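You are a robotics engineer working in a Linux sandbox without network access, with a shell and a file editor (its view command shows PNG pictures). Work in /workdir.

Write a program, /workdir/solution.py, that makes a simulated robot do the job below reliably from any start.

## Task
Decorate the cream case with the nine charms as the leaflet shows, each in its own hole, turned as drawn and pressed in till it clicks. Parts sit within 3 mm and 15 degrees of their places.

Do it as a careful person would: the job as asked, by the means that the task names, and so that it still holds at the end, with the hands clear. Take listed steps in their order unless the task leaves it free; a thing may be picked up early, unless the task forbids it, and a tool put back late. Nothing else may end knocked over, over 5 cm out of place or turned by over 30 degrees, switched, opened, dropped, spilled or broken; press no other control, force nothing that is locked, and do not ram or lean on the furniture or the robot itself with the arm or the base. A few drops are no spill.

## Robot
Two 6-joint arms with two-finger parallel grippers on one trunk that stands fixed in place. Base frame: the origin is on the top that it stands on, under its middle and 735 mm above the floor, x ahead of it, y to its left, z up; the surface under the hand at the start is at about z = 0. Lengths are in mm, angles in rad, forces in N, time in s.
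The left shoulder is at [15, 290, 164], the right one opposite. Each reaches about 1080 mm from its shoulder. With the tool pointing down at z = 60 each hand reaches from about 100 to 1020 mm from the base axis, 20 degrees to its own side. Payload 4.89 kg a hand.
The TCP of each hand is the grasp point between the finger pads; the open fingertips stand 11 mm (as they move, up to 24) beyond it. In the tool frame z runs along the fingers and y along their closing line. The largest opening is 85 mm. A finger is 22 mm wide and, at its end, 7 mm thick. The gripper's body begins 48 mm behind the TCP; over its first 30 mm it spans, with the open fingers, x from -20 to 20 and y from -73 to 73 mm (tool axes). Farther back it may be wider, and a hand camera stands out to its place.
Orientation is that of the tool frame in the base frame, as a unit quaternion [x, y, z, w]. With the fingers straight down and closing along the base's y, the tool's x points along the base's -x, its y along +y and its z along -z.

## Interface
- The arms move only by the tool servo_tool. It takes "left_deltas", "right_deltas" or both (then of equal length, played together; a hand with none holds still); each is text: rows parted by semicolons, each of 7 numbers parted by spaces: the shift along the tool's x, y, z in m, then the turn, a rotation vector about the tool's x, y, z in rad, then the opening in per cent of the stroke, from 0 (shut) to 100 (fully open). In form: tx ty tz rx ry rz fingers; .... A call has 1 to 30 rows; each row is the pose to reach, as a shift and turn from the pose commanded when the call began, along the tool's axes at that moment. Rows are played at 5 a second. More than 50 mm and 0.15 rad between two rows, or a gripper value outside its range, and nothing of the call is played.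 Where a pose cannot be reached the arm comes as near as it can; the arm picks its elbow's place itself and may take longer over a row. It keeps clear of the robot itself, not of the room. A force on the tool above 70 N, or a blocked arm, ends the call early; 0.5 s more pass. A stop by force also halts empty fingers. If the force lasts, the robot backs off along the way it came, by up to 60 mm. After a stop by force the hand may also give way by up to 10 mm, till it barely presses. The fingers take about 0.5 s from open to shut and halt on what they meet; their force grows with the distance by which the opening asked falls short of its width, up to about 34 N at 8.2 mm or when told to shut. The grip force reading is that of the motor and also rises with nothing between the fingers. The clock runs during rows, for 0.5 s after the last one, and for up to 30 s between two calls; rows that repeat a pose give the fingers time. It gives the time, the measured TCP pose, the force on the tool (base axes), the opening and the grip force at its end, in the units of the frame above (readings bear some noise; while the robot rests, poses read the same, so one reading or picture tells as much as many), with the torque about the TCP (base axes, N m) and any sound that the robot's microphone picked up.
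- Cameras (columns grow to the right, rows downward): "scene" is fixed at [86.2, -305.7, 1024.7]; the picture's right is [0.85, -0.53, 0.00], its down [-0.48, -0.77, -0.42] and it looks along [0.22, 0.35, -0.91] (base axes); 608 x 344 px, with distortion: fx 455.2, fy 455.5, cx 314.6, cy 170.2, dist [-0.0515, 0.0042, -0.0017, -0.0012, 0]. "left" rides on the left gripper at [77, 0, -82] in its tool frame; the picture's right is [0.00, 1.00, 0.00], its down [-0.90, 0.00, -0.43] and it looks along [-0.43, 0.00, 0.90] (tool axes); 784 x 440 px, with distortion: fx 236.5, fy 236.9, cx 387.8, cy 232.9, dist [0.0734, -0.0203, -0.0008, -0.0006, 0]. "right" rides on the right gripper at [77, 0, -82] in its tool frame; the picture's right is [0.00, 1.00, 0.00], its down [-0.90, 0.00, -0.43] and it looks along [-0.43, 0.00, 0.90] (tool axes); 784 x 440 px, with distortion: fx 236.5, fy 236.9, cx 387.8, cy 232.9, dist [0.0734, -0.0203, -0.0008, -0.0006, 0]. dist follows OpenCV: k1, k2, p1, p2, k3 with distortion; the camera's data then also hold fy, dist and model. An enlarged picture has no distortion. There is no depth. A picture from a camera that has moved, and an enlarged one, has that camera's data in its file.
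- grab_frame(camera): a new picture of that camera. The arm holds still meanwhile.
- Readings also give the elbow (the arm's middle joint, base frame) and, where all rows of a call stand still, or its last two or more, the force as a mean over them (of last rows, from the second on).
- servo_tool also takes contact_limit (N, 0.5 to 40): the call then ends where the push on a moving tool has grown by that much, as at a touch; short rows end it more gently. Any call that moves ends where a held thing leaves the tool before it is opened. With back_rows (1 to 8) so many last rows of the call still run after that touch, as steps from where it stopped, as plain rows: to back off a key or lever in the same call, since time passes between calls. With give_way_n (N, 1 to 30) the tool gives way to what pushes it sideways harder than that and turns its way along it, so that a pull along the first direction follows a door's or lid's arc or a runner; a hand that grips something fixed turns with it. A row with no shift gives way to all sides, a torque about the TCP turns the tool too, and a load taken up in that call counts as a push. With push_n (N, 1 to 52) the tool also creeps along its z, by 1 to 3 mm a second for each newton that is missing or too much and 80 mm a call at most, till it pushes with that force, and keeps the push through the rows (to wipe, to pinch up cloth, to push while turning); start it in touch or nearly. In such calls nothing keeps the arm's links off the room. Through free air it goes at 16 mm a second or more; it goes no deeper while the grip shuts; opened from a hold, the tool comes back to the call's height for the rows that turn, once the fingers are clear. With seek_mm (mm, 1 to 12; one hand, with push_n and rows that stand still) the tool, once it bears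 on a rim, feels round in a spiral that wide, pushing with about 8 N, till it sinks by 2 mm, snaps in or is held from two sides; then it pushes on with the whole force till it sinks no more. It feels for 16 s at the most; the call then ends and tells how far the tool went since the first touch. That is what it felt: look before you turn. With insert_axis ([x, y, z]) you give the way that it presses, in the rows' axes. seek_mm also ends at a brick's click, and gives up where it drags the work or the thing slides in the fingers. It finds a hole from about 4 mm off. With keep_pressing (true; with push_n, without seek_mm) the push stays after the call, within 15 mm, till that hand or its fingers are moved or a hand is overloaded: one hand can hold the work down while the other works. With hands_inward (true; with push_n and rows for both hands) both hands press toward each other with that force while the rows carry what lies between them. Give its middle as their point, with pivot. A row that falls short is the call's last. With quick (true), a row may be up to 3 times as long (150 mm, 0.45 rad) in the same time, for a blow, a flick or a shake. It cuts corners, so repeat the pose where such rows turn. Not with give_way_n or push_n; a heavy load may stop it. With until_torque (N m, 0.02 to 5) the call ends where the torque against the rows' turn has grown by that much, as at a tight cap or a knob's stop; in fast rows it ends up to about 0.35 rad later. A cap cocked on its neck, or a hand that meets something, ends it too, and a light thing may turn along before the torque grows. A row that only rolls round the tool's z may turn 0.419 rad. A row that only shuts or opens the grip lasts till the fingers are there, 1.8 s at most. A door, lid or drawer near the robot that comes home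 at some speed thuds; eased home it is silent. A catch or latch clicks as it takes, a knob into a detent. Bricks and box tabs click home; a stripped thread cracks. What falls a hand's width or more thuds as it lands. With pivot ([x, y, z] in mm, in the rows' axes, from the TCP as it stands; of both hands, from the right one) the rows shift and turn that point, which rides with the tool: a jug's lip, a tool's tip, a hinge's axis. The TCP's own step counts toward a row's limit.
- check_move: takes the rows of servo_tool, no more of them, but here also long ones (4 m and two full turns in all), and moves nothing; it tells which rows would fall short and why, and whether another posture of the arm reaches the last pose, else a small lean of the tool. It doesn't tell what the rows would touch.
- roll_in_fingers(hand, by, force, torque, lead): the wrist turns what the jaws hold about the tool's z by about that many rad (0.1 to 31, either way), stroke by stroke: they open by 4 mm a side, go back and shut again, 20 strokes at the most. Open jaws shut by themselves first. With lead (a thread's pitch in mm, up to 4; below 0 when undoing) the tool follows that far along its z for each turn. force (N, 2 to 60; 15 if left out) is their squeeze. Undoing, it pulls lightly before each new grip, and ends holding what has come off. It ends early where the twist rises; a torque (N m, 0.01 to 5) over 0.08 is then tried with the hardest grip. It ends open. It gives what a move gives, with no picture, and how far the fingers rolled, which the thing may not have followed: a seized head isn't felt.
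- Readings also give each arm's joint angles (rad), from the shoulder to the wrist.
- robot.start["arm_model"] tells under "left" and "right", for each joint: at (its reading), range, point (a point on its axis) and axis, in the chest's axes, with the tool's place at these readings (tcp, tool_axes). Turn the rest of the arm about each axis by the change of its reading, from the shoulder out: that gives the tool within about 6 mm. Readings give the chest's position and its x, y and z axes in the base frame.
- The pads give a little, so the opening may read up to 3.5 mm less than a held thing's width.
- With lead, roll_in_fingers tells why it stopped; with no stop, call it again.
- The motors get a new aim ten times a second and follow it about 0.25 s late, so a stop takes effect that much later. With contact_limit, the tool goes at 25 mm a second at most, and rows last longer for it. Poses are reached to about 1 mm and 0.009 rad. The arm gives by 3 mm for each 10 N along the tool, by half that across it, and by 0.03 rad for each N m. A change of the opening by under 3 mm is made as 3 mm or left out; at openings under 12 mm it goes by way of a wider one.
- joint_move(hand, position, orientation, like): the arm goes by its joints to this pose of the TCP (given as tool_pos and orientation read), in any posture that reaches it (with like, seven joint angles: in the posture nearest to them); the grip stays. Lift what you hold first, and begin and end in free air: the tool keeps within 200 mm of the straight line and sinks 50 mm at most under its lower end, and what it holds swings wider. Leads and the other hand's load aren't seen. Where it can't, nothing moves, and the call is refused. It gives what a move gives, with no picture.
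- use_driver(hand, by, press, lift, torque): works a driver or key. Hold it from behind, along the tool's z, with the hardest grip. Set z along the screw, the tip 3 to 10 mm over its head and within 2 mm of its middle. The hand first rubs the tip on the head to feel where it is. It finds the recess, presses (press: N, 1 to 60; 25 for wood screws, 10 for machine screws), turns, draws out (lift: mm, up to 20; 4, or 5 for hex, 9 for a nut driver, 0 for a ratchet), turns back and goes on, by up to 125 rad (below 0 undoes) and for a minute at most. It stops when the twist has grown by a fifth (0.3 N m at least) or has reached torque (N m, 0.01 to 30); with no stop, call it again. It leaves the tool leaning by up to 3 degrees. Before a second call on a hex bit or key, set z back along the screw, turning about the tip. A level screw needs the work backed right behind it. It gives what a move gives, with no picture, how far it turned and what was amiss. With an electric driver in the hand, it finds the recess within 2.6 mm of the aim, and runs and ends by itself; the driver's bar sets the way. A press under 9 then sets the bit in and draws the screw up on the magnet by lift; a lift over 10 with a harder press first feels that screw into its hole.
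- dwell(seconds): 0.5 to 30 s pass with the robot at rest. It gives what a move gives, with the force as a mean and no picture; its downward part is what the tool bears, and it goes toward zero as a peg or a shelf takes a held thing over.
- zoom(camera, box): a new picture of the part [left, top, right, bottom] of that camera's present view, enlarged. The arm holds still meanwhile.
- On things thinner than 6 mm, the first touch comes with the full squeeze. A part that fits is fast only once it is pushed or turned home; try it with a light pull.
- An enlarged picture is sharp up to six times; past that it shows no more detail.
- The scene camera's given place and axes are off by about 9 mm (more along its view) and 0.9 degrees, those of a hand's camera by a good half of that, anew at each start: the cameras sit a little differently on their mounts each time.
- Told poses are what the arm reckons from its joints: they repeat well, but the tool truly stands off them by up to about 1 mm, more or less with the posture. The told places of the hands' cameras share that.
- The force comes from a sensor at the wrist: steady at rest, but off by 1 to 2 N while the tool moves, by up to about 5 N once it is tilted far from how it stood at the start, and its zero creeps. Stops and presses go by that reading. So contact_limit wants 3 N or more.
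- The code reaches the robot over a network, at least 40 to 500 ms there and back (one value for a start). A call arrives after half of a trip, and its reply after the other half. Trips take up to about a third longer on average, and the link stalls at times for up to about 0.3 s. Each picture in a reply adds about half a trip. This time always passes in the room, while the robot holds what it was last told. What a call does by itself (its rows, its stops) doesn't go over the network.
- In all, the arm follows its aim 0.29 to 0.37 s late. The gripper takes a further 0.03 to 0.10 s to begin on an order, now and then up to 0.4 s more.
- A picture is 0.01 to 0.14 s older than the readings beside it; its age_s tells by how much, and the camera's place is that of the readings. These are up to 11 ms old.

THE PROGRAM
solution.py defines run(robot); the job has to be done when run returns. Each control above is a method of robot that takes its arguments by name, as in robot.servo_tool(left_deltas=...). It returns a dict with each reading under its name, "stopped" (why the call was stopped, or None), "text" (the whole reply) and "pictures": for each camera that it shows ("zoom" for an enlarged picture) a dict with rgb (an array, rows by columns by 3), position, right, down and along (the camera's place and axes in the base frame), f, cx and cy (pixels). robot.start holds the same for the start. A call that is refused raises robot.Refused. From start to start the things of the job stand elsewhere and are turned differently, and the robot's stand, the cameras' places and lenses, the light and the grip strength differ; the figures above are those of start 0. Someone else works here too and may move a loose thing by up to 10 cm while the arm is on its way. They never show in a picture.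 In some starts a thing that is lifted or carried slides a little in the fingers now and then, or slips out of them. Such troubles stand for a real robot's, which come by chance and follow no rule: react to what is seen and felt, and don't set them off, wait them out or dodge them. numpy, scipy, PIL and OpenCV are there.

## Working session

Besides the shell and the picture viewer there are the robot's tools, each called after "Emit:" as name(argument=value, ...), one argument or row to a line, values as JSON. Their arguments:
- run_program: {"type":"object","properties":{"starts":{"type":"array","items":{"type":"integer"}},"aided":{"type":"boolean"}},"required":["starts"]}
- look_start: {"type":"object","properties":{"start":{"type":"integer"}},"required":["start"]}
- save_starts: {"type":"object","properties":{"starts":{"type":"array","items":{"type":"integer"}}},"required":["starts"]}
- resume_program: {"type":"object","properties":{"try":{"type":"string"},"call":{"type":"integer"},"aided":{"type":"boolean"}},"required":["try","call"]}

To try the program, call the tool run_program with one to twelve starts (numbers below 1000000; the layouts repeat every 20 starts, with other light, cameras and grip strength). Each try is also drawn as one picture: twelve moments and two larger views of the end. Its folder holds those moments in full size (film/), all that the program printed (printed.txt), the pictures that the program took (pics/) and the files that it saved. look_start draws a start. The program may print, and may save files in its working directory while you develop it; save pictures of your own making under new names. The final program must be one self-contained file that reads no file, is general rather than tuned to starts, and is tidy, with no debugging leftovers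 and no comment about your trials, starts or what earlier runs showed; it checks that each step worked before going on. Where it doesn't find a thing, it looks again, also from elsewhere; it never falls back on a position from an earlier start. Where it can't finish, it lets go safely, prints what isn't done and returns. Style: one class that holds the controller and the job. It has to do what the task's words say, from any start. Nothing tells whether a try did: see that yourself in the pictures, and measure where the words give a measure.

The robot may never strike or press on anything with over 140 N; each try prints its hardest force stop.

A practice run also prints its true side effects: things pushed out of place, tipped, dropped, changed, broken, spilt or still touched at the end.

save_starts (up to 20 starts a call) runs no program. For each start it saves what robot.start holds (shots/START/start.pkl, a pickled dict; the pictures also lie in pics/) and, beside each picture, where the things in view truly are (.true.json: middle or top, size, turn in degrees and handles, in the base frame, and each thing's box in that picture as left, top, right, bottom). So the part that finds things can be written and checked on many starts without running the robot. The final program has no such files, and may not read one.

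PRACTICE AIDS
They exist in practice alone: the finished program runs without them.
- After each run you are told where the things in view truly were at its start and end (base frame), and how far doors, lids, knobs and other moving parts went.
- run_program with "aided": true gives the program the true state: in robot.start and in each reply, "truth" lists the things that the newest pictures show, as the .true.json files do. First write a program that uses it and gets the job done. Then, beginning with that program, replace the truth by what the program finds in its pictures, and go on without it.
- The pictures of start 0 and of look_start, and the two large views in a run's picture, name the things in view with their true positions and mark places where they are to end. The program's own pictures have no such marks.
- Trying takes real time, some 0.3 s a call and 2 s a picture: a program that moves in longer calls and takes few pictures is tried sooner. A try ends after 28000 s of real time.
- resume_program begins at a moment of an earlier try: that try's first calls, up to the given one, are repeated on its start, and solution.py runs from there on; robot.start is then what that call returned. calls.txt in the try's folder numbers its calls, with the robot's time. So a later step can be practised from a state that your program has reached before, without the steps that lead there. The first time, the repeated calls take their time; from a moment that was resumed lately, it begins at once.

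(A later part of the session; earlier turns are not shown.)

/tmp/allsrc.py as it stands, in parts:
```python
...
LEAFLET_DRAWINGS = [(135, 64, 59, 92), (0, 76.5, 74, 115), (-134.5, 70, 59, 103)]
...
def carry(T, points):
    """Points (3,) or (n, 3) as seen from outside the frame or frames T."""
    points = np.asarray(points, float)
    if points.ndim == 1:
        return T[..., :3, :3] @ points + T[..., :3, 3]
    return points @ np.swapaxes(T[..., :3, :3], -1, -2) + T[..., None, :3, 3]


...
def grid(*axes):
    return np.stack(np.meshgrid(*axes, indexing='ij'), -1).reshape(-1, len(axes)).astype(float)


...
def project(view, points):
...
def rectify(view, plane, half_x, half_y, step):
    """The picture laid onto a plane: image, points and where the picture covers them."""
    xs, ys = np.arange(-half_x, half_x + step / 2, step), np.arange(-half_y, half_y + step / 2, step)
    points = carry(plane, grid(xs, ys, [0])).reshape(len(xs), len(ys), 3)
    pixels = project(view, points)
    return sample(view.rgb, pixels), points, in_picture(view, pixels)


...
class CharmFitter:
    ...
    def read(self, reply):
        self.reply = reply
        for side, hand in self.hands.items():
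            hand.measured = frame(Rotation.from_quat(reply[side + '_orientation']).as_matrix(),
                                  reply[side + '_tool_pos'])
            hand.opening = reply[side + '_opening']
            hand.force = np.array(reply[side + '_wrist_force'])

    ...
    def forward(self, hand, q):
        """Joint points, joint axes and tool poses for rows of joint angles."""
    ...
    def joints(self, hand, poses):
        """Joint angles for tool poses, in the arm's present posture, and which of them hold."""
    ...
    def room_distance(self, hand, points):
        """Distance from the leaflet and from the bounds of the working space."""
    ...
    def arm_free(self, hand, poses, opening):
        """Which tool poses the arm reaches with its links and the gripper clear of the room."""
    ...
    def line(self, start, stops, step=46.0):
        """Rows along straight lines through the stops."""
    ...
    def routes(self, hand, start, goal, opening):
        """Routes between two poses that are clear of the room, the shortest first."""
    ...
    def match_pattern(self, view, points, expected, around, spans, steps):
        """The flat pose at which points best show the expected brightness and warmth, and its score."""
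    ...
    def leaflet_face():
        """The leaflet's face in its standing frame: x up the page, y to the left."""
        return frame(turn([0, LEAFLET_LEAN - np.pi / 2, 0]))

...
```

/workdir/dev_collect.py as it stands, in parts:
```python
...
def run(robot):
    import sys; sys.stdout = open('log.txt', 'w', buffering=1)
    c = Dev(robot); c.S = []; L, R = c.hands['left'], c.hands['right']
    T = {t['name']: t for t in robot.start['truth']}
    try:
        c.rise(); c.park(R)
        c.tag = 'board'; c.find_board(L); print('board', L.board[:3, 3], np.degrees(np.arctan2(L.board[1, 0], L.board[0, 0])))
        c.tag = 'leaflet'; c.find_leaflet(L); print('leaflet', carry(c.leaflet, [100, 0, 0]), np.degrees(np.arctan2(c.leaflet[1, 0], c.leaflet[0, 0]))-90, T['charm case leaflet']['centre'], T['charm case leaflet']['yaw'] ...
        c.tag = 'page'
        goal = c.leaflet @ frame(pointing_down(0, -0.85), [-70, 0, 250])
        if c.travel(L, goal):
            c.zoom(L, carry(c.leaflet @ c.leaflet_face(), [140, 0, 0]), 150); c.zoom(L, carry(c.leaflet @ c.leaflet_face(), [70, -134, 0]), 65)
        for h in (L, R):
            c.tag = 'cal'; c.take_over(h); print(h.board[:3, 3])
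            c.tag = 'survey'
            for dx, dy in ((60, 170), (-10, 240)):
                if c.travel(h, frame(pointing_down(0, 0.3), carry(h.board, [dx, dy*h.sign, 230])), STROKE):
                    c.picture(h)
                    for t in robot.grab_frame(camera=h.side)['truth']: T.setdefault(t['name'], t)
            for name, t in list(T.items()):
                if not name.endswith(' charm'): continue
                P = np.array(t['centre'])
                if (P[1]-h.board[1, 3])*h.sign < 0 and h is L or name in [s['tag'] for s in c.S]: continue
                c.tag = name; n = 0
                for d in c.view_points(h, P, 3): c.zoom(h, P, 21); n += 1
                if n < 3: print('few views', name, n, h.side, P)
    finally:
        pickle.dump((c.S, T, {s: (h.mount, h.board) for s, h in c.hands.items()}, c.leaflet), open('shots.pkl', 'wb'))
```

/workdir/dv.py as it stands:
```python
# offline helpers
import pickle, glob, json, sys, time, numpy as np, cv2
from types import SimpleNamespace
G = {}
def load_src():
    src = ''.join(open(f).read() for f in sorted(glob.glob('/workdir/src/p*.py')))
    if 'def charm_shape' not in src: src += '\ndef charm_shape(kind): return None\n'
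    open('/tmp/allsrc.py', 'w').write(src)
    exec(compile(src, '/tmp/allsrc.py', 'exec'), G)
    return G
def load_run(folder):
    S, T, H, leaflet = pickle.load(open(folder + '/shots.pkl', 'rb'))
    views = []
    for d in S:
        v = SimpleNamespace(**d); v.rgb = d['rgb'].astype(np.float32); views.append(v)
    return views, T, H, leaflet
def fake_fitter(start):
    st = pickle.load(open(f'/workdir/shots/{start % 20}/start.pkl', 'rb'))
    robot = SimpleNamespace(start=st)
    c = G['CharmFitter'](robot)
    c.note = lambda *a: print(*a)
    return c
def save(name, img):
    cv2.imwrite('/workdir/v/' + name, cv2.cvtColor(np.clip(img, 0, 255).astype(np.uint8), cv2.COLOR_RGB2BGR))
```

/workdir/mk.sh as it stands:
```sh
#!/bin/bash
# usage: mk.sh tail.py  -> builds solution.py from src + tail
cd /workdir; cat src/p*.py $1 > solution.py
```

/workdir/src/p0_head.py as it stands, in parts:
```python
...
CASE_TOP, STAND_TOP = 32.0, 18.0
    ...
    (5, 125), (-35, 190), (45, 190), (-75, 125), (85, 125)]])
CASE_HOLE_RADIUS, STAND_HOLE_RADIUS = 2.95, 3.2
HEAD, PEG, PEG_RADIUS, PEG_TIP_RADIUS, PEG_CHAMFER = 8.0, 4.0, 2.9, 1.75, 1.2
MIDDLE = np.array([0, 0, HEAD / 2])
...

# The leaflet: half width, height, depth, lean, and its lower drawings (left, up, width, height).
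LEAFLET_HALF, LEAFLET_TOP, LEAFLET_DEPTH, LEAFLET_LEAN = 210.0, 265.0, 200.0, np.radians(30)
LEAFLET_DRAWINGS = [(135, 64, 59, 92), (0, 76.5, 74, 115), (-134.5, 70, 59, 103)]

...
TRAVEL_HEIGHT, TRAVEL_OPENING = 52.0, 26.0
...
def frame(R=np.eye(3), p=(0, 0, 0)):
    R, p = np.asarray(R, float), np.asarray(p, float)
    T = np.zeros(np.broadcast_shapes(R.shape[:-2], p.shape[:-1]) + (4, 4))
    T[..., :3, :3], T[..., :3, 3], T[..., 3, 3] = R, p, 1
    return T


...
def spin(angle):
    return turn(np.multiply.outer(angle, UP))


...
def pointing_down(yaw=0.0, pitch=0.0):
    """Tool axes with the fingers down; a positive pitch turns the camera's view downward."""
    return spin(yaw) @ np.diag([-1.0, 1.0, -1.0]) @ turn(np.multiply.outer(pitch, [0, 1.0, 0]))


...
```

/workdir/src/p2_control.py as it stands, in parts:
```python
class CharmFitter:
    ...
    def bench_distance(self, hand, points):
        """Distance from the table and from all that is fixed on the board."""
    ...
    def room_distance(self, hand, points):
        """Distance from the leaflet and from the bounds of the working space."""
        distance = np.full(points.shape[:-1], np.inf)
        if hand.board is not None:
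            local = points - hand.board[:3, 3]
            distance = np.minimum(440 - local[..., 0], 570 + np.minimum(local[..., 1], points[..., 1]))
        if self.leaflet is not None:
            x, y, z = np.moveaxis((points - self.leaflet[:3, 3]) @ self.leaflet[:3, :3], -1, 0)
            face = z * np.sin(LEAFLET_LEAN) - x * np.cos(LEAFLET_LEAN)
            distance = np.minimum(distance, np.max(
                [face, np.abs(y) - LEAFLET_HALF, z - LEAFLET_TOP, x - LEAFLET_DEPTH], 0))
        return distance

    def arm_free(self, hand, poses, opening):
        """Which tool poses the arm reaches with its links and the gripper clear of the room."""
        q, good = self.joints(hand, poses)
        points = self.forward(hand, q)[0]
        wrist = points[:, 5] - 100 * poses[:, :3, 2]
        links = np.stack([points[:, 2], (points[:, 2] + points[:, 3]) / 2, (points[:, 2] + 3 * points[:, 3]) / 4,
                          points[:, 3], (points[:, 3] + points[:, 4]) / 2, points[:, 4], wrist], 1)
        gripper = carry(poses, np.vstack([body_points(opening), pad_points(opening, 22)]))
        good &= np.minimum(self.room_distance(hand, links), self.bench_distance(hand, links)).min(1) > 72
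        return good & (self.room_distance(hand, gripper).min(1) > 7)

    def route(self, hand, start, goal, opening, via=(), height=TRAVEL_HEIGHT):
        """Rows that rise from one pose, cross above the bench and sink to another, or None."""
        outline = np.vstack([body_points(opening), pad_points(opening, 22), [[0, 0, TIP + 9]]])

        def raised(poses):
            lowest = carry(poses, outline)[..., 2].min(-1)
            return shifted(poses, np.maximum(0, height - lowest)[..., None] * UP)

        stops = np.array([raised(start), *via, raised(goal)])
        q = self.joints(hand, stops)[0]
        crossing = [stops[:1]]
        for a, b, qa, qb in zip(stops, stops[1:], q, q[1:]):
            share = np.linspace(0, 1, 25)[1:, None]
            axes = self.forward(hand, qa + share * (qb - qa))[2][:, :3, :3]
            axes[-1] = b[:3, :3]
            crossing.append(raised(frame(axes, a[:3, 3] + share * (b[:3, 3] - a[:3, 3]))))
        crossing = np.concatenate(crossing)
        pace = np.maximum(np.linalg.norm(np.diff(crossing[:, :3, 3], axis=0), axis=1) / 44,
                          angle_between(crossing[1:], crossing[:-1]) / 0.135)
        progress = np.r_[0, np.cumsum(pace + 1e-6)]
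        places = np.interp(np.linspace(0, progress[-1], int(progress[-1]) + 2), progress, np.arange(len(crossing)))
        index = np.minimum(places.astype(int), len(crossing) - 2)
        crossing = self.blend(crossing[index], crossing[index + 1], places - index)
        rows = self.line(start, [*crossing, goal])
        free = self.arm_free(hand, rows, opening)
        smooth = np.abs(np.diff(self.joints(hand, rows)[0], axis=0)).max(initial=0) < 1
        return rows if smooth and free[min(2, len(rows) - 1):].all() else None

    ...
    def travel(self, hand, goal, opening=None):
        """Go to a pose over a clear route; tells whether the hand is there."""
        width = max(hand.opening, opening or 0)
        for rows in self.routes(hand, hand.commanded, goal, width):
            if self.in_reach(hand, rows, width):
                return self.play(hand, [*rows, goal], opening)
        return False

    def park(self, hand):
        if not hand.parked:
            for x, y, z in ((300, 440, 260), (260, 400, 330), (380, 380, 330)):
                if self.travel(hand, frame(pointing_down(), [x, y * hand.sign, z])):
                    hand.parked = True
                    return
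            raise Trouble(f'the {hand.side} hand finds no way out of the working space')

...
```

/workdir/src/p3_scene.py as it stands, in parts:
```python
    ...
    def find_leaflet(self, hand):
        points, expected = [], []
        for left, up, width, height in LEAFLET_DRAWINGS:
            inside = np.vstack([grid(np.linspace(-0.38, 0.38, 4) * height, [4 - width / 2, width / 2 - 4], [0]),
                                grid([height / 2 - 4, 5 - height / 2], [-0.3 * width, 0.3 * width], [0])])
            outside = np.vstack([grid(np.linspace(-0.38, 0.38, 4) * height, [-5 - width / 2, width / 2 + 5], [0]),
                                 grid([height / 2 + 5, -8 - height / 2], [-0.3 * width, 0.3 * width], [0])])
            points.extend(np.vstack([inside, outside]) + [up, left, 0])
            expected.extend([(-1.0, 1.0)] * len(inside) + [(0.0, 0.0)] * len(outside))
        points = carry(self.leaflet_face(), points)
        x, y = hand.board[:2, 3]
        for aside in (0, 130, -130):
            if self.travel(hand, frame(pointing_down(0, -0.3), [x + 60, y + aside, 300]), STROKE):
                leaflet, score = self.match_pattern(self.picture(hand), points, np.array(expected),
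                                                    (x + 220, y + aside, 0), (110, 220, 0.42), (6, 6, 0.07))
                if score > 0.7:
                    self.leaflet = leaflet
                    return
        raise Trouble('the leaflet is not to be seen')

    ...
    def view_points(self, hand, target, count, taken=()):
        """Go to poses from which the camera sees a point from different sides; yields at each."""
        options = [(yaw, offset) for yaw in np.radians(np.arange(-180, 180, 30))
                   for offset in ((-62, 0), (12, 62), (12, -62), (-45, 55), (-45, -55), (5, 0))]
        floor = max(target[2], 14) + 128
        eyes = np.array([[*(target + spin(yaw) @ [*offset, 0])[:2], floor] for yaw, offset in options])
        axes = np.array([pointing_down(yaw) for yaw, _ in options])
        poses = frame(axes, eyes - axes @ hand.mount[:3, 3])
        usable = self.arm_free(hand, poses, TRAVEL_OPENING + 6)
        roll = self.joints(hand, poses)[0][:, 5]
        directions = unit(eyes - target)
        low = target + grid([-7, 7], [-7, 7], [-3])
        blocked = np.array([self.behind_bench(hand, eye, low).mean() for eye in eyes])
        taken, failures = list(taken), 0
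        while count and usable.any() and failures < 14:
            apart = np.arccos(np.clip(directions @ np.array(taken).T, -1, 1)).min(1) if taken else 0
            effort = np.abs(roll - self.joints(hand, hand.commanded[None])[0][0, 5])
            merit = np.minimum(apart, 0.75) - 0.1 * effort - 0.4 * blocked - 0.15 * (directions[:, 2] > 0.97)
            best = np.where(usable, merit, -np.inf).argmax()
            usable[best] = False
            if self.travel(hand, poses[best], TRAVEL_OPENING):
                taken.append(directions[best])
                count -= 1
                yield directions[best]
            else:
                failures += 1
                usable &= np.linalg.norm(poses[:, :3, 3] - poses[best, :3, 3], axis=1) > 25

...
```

View /workdir/v/a.png

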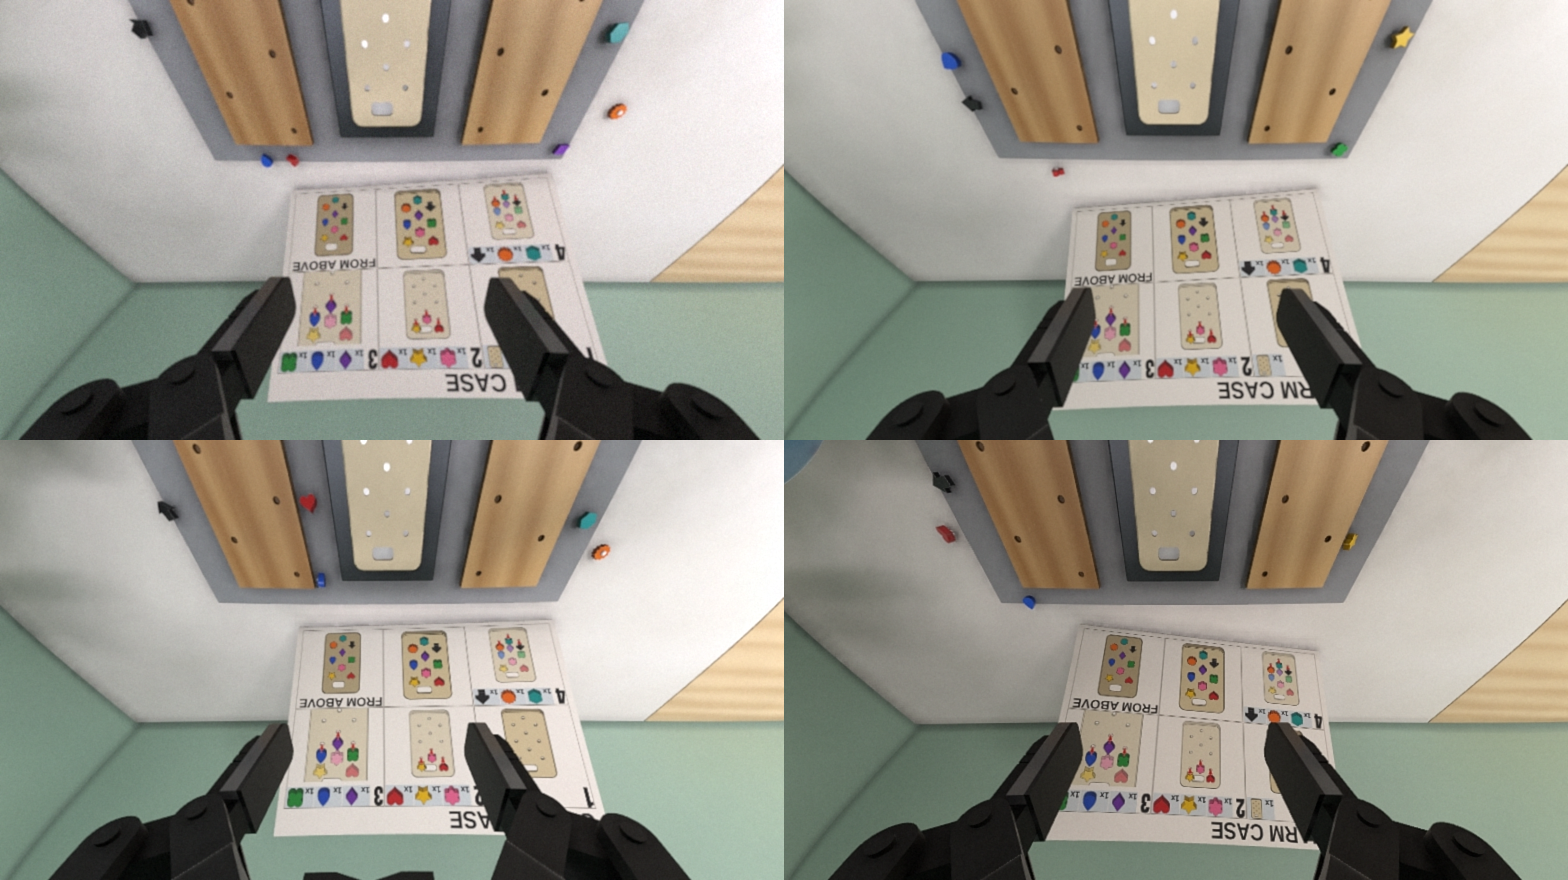

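```bash
cd /workdir && cat > t9.py <<'EOF'
from dv import *
globals().update(load_src())
ims=[]
for f in sorted(glob.glob('runs/00[678]_*')):
    n=int(f.split('start')[1])
    views,T,H,lf=load_run(f)
    c=fake_fitter(n)
    points, expected = [], []
    for left, up, width, height in LEAFLET_DRAWINGS:
        inside = np.vstack([grid(np.linspace(-0.38, 0.38, 4) * height, [4 - width / 2, width / 2 - 4], [0]),
                            grid([height / 2 - 4, 5 - height / 2], [-0.3 * width, 0.3 * width], [0])])
        outside = np.vstack([grid(np.linspace(-0.38, 0.38, 4) * height, [-5 - width / 2, width / 2 + 5], [0]),
                             grid([height / 2 + 5, -8 - height / 2], [-0.3 * width, 0.3 * width], [0])])
        points.extend(np.vstack([inside, outside]) + [up, left, 0])
        expected.extend([(-1.0, 1.0)] * len(inside) + [(0.0, 0.0)] * len(outside))
    points = carry(c.leaflet_face(), points)
    x,y=H['left'][1][:2,3]
    v=[v for v in views if v.tag=='leaflet'][0]
    L,s=c.match_pattern(v,points,np.array(expected),(x+220,y,0),(110, 220, 0.42), (6, 6, 0.07))
    t=T['charm case leaflet']
    print(n,round(s,3),(carry(L,[100,0,0])-t['centre'])[:2].round(1),round(np.degrees(np.arctan2(L[1,0],L[0,0]))-90-t['yaw'],1))
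    if n in (2,5,13,16):
        im=v.rgb.copy()
        for p,e in zip(project(v,carry(L,points)),expected): cv2.circle(im,tuple(np.round(p).astype(int)),1,(255,0,0) if e[0] else (0,0,255),-1)
        ims.append(cv2.resize(im[150:300,240:590],None,fx=2.2,fy=2.2))
save('a.png',np.vstack([np.hstack(ims[:2]),np.hstack(ims[2:])]))
EOF
python t9.py
```

```text
0 0.7 [ 3.  -6.4] -0.7
1 0.708 [-2.3  3.3] 0.5
10 0.68 [-7.4 -0.1] 1.0
2 0.681 [-6.8  3.5] 0.5
3 0.703 [ 6.  -4.4] 0.5
4 0.704 [1.7 3.3] 0.8
5 0.686 [2.3 5. ] -0.5
6 0.697 [-1.6  0.2] 0.8
7 0.713 [ 0.1 -0.2] 0.7
8 0.694 [-1.7  1.6] 0.3
9 0.673 [1.4 1.8] 0.0
11 0.726 [1.9 5.1] -0.0
12 0.706 [ 4.7 -5.6] 0.3
13 0.694 [ 0.6 -4.8] 1.0
14 0.693 [-6.3  8.1] 0.2
15 0.668 [-0.3 -0.4] 0.0
16 0.668 [-0.7  0.4] 0.5
17 0.664 [-1.7 -2.9] -0.8
18 0.7 [-0.5 -0.7] 0.0
19 0.694 [4.  2.4] 0.3
```

View /workdir/v/a.png

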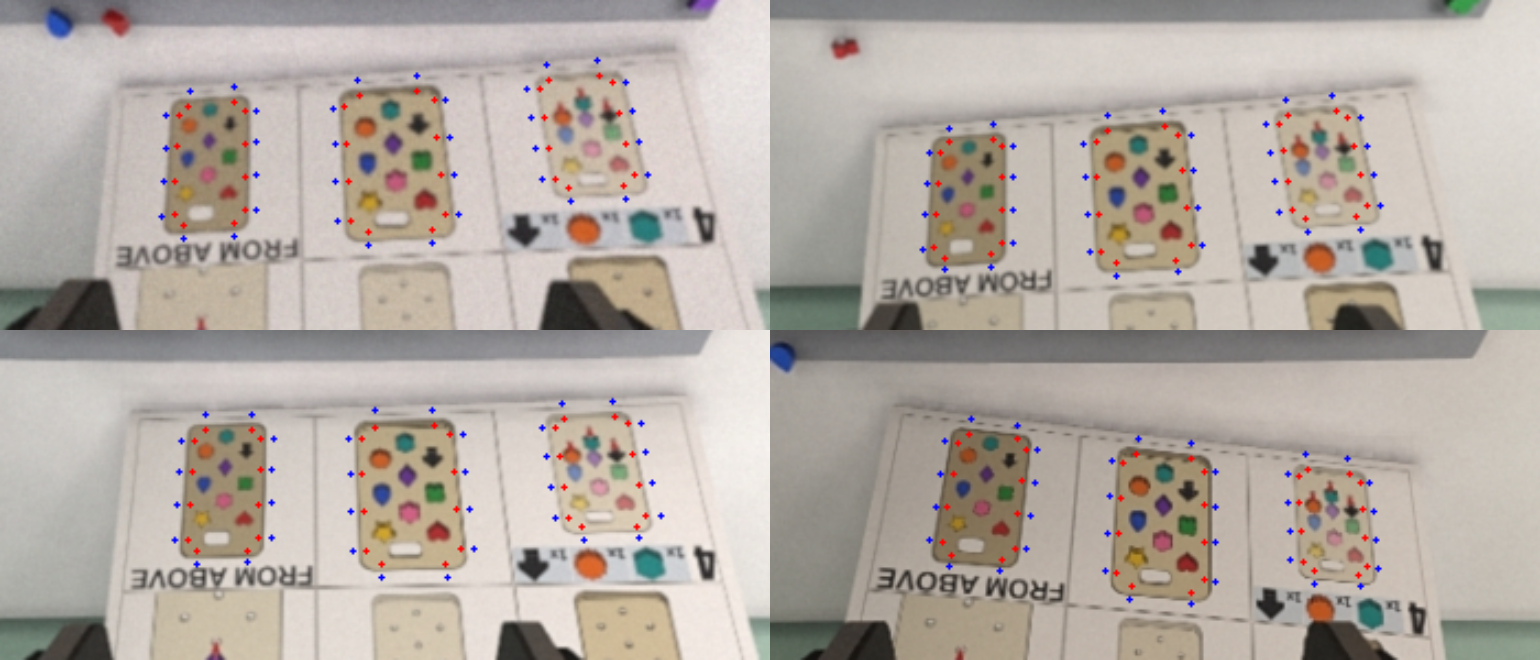

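```bash
cd /workdir && python - <<'EOF'
import re
s=open('src/p0_head.py').read()
s=s.replace("# The leaflet: half width, height, depth, lean, and its lower drawings (left, up, width, height).","# The leaflet: half width, height, depth, lean; its lower drawings (left, up, width, height, shade).")
s=s.replace("LEAFLET_DRAWINGS = [(135, 64, 59, 92), (0, 76.5, 74, 115), (-134.5, 70, 59, 103)]","LEAFLET_DRAWINGS = [(135, 64, 59, 92, 0.25), (0, 76.5, 74, 115, 0.7), (-134.5, 70, 59, 103, 1.0)]")
open('src/p0_head.py','w').write(s)
s=open('src/p3_scene.py').read()
s=s.replace("for left, up, width, height in LEAFLET_DRAWINGS","for left, up, width, height, shade in LEAFLET_DRAWINGS").replace("[(-1.0, 1.0)] * len(inside)","[(-shade, 1.0)] * len(inside)")
s=s.replace("if score > 0.7:\n                    self.leaflet","if score > 0.62:\n                    self.leaflet")
open('src/p3_scene.py','w').write(s)
s=open('t9.py').read()
s=s.replace("for left, up, width, height in","for left, up, width, height, shade in").replace("[(-1.0, 1.0)] * len","[(-shade, 1.0)] * len")
open('t9.py','w').write(s)
EOF
python t9.py | tr '\n' ';'; cat > t10.py <<'EOF'
from dv import *
globals().update(load_src())
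views,T,H,lf=load_run('runs/007_start4')
c=fake_fitter(4); c.leaflet=lf
h=c.hands['right']; h.board=H['right'][1]
print(h.board[:3,3])
start=frame(pointing_down(),[300,-440,260])
top = carry(h.board, [-12, 0, CASE_TOP])
for yaw, pitch, ahead, height in ((0, 0.35, 40, 125), (0, -0.1, 10, 60), (0.9, 0.1, 30, 75),(-0.8, 0.45, 70, 70), (-1.6, 0, 20, 55), (-2.3, 0.15, 30, 100)):
    yaw *= -h.sign
    goal = frame(pointing_down(yaw, pitch), top + spin(yaw) @ [ahead, 0, height])
    print(c.arm_free(h,np.array([start,goal]),85), len(list(c.routes(h,start,goal,85))))
q=c.joints(h,start[None])[0]; print(c.forward(h,q)[0].round(), c.room_distance(h,c.forward(h,q)[0]))
EOF
python t10.py; tail -22 runs/007_start4/calls.txt | cut -c1-200
```

```text
0 0.772 [ 4.2 -7.2] -1.2;1 0.767 [-0.8  2.8] 0.0;10 0.761 [-6.3 -1. ] 0.5;2 0.748 [-6.4  3.4] 0.0;3 0.753 [ 5.9 -4.1] -0.0;4 0.777 [2.9 3.9] 0.0;5 0.762 [2.3 4.9] -0.7;6 0.755 [-2.3  0.4] 0.3;7 0.778 [ 1.5 -1.5] -0.0;8 0.759 [0.6 0.4] -0.2;9 0.762 [2.6 1.3] -0.5;11 0.779 [3.  4.6] -0.3;12 0.773 [ 6.3 -6.5] -0.2;13 0.761 [ 2.5 -5.7] 0.3;14 0.764 [-4.8  7.6] -0.3;15 0.735 [ 0.5 -0.1] -0.5;16 0.758 [-0.4  0.4] 0.2;17 0.734 [-0.9 -2.6] -0.8;18 0.768 [ 0.7 -1.2] -0.5;19 0.756 [5.1 1.6] 0.0;[291.25   60.625  -0.   ]
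[False  True] 0
[False  True] 0
[False  True] 0
[False  True] 0
[False  True] 0
[False False] 0
[[[  60. -420.  164.]
  [ 146. -312.  164.]
  [-163. -233.  474.]
  [ 143. -477.  502.]
  [ 222. -378.  502.]
  [ 300. -440.  402.]]] [[ 89.375      197.25658159 276.27946526  32.45089865 131.67739403
   69.31692744]]
74 63.6 s servo_tool
75 63.6 s zoom
76 63.8 s check_move
77 66.1 s servo_tool
78 66.2 s zoom
79 66.3 s check_move
80 68.4 s servo_tool
81 68.5 s zoom
82 68.6 s check_move
83 71.5 s servo_tool
84 71.6 s zoom
85 71.7 s check_move
86 73.5 s servo_tool
87 73.5 s zoom
88 73.6 s check_move
89 75.8 s servo_tool
90 75.8 s zoom
91 75.9 s check_move
92 78.1 s servo_tool
93 78.1 s zoom
94 78.2 s check_move
95 81.8 s servo_tool
```

```bash
cd /workdir && ls runs/007_start4; cat > t10.py <<'EOF'
from dv import *
globals().update(load_src())
B={}
for f in sorted(glob.glob('runs/00[678]_*')):
    n=int(f.split('start')[1]); views,T,H,lf=load_run(f); B[n]=T
for n in range(20):
    c=fake_fitter(n); h=c.hands['right']; l=c.hands['left']
    q=c.joints(h,h.measured[None])[0]; P=c.forward(h,q)[0][0]
    b=[t for k,t in B[n].items() if 'case' in k and 'leaflet' not in k][0]['centre']
    print(n,b[:2],h.measured[:3,3].round(),l.measured[:3,3].round(),'link y local',(P[:,1]-b[1]).round())
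views,T,H,lf=load_run('runs/007_start4')
v=[v for v in views if v.tag=='leaflet'][0]; v.pose=v.tool@H['left'][0]
im,pts,cov=rectify(v,frame(p=H['left'][1][:3,3]+[300,-300,0]),300,400,1.0)
im=im.copy()
for y in (-600,-550): cv2.line(im,(y+300+400,0),(y+300+400,600),(255,0,0),1)
for x in (450,500): cv2.line(im,(0,x),(800,x),(255,0,0),1)
save('a.png',im)
EOF
python t10.py
```

```text
calls.txt
film
film.png
log.txt
pics
printed.txt
shots.pkl
solution.py
0 [340.0, 5.0] [ 491. -416.  339.] [550. 109. 324.] link y local [-425. -293. -393. -512. -391. -421.]
1 [340.0, 5.0] [ 419. -372.  270.] [558.  56. 327.] link y local [-425. -291. -381. -476. -353. -377.]
2 [290.0, 5.0] [ 639. -422.  288.] [554.  93. 282.] link y local [-425. -291. -436. -527. -404. -427.]
3 [340.0, 5.0] [ 609. -340.  284.] [520. 210. 296.] link y local [-425. -288. -423. -461. -335. -345.]
4 [290.0, 55.0] [ 593. -344.  280.] [541. 148. 325.] link y local [-475. -338. -472. -514. -388. -399.]
5 [340.0, 5.0] [ 456. -326.  278.] [558.  56. 294.] link y local [-425. -288. -408. -447. -320. -331.]
6 [340.0, 5.0] [ 444. -343.  261.] [560.  39. 303.] link y local [-425. -289. -401. -458. -333. -348.]
7 [290.0, 55.0] [ 599. -356.  353.] [534. 172. 350.] link y local [-475. -338. -472. -524. -398. -411.]
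8 [290.0, 5.0] [ 328. -455.  340.] [389.  -4. 366.] link y local [-425. -315. -269. -501. -399. -460.]
9 [240.0, 5.0] [ 373. -418.  283.] [472. -52. 270.] link y local [-425. -300. -330. -496. -381. -423.]Traceback (most recent call last):
  File "/workdir/t10.py", line 9, in <module>
    b=[t for k,t in B[n].items() if 'case' in k and 'leaflet' not in k][0]['centre']
      ~~~~~~~~~~~~~~~~~~~~~~~~~~~~~~~~~~~~~~~~~~~~~~~~~~~~~~~~~~~~~~~~~^^^
IndexError: list index out of range
```

View /workdir/v/a.png

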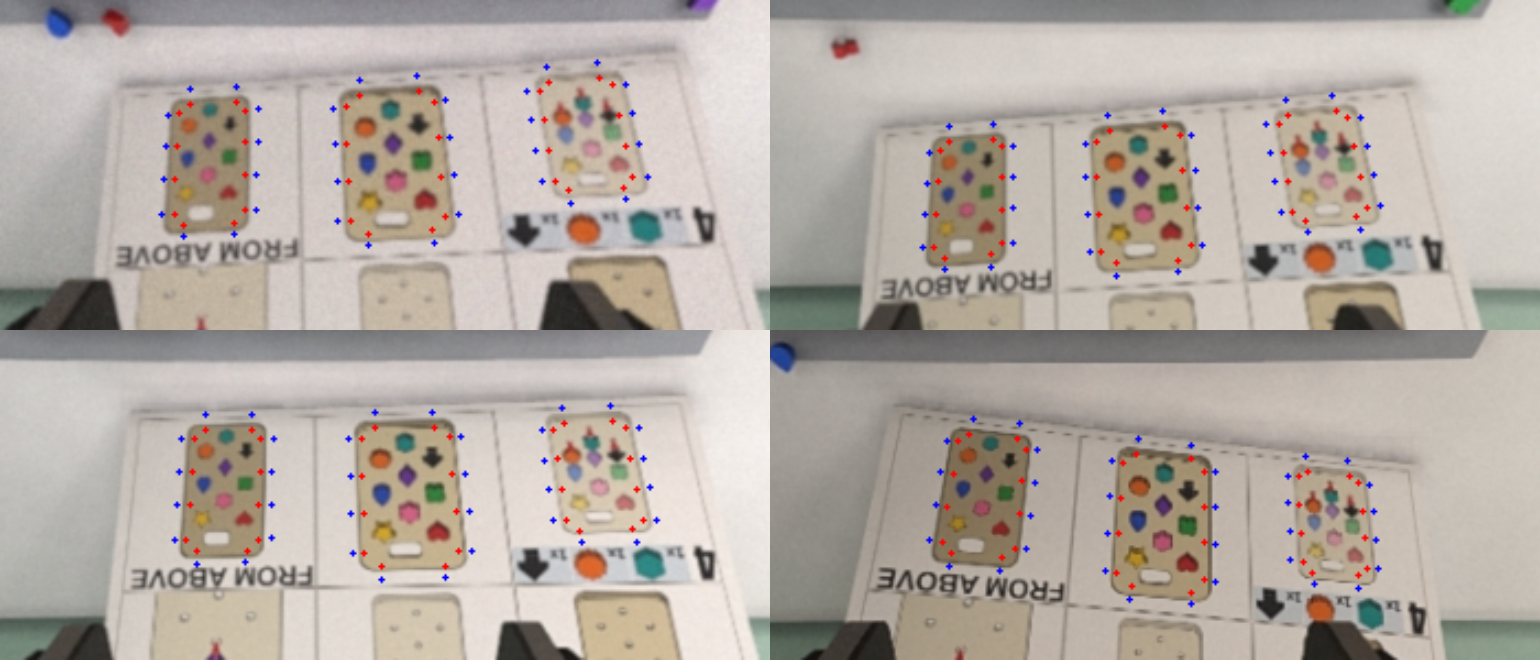

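```bash
cd /workdir && cat > t10.py <<'EOF'
from dv import *
globals().update(load_src())
ims=[]
for r in ('007_start4','008_start11'):
    views,T,H,lf=load_run('runs/'+r)
    v=[v for v in views if v.tag=='leaflet'][0]; v.pose=v.tool@H['left'][0]
    print(H['left'][1][:3,3])
    im,pts,cov=rectify(v,frame(p=H['left'][1][:3,3]+[300,-300,0]),300,400,1.0)
    im=im.copy()
    for y in (-600,-550): cv2.line(im,(y+300+400,0),(y+300+400,600),(255,0,0),1)
    for x in (450,500): cv2.line(im,(0,x),(800,x),(255,0,0),1)
    ims.append(im[:,:500])
save('a.png',np.hstack(ims))
EOF
python t10.py
```

```text
[290.30275824  55.12278908  -0.49665173]
[340.06914719   4.95688411  -0.61500553]
```

View /workdir/v/a.png

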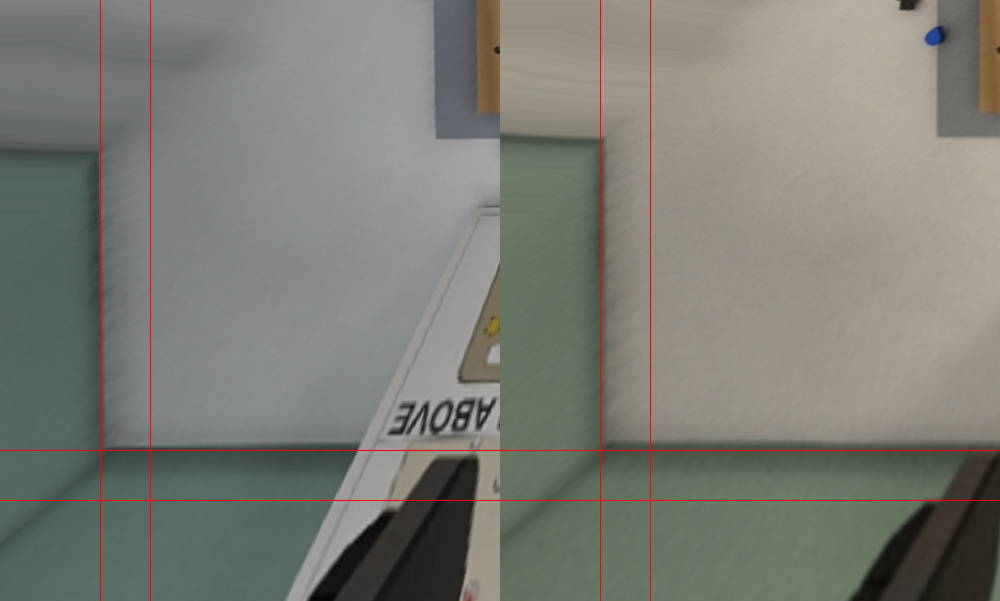

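```bash
cd /workdir && python - <<'EOF'
s=open('src/p2_control.py').read()
s=s.replace("distance = np.minimum(440 - local[..., 0], 570 + np.minimum(local[..., 1], points[..., 1]))","distance = np.minimum(WALL_AHEAD - local[..., 0], WALL_RIGHT + local[..., 1])")
s=s.replace('''    def arm_free(self, hand, poses, opening):
        """Which tool poses the arm reaches with its links and the gripper clear of the room."""''','''    def arm_margin(self, hand, poses, opening):
        """Room to spare round the links and the gripper at each tool pose; far below 0 out of reach."""''')
s=s.replace('''        good &= np.minimum(self.room_distance(hand, links), self.bench_distance(hand, links)).min(1) > 72
        return good & (self.room_distance(hand, gripper).min(1) > 7)
''','''        margin = np.minimum(self.room_distance(hand, links), self.bench_distance(hand, links)).min(1) - 72
        return np.where(good, np.minimum(margin, self.room_distance(hand, gripper).min(1) - 7), -999)
''')
s=s.replace('''        free = self.arm_free(hand, rows, opening)
''','''        margin = self.arm_margin(hand, np.array([start, *rows]), opening)
        free = margin[1:] > np.clip(margin[0] - 2, -25, 0)
''')
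s=s.replace("return rows if smooth and free[min(2, len(rows) - 1):].all() else None","return rows if smooth and free[min(2, len(rows) - 1):].all() and margin[-1] > 0 else None")
s=s.replace('''            for x, y, z in ((300, 440, 260), (260, 400, 330), (380, 380, 330)):
                if self.travel(hand, frame(pointing_down(), [x, y * hand.sign, z])):''','''            middle = -50 * hand.sign if hand.board is None else hand.board[1, 3]
            for x, y, z in ((320, 400, 270), (270, 380, 330), (380, 360, 330)):
                if self.travel(hand, frame(pointing_down(), [x, middle + y * hand.sign, z])):''')
open('src/p2_control.py','w').write(s)
s=open('src/p3_scene.py').read()
s=s.replace("usable = self.arm_free(hand, poses, TRAVEL_OPENING + 6)","usable = self.arm_margin(hand, poses, TRAVEL_OPENING + 6) > 0")
open('src/p3_scene.py','w').write(s)
s=open('src/p0_head.py').read()
s=s.replace("CASE_HOLE_RADIUS, STAND_HOLE_RADIUS = 2.95, 3.2\n","WALL_AHEAD, WALL_RIGHT = 440.0, 590.0\nCASE_HOLE_RADIUS, STAND_HOLE_RADIUS = 2.95, 3.2\n")
open('src/p0_head.py','w').write(s)
s=open('dev_collect.py').read()
s=s.replace("    finally:","    except Exception:\n        import traceback; traceback.print_exc(file=sys.stdout)\n    finally:")
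open('dev_collect.py','w').write(s)
EOF
./mk.sh dev_collect.py
```

```text
(no output)
```

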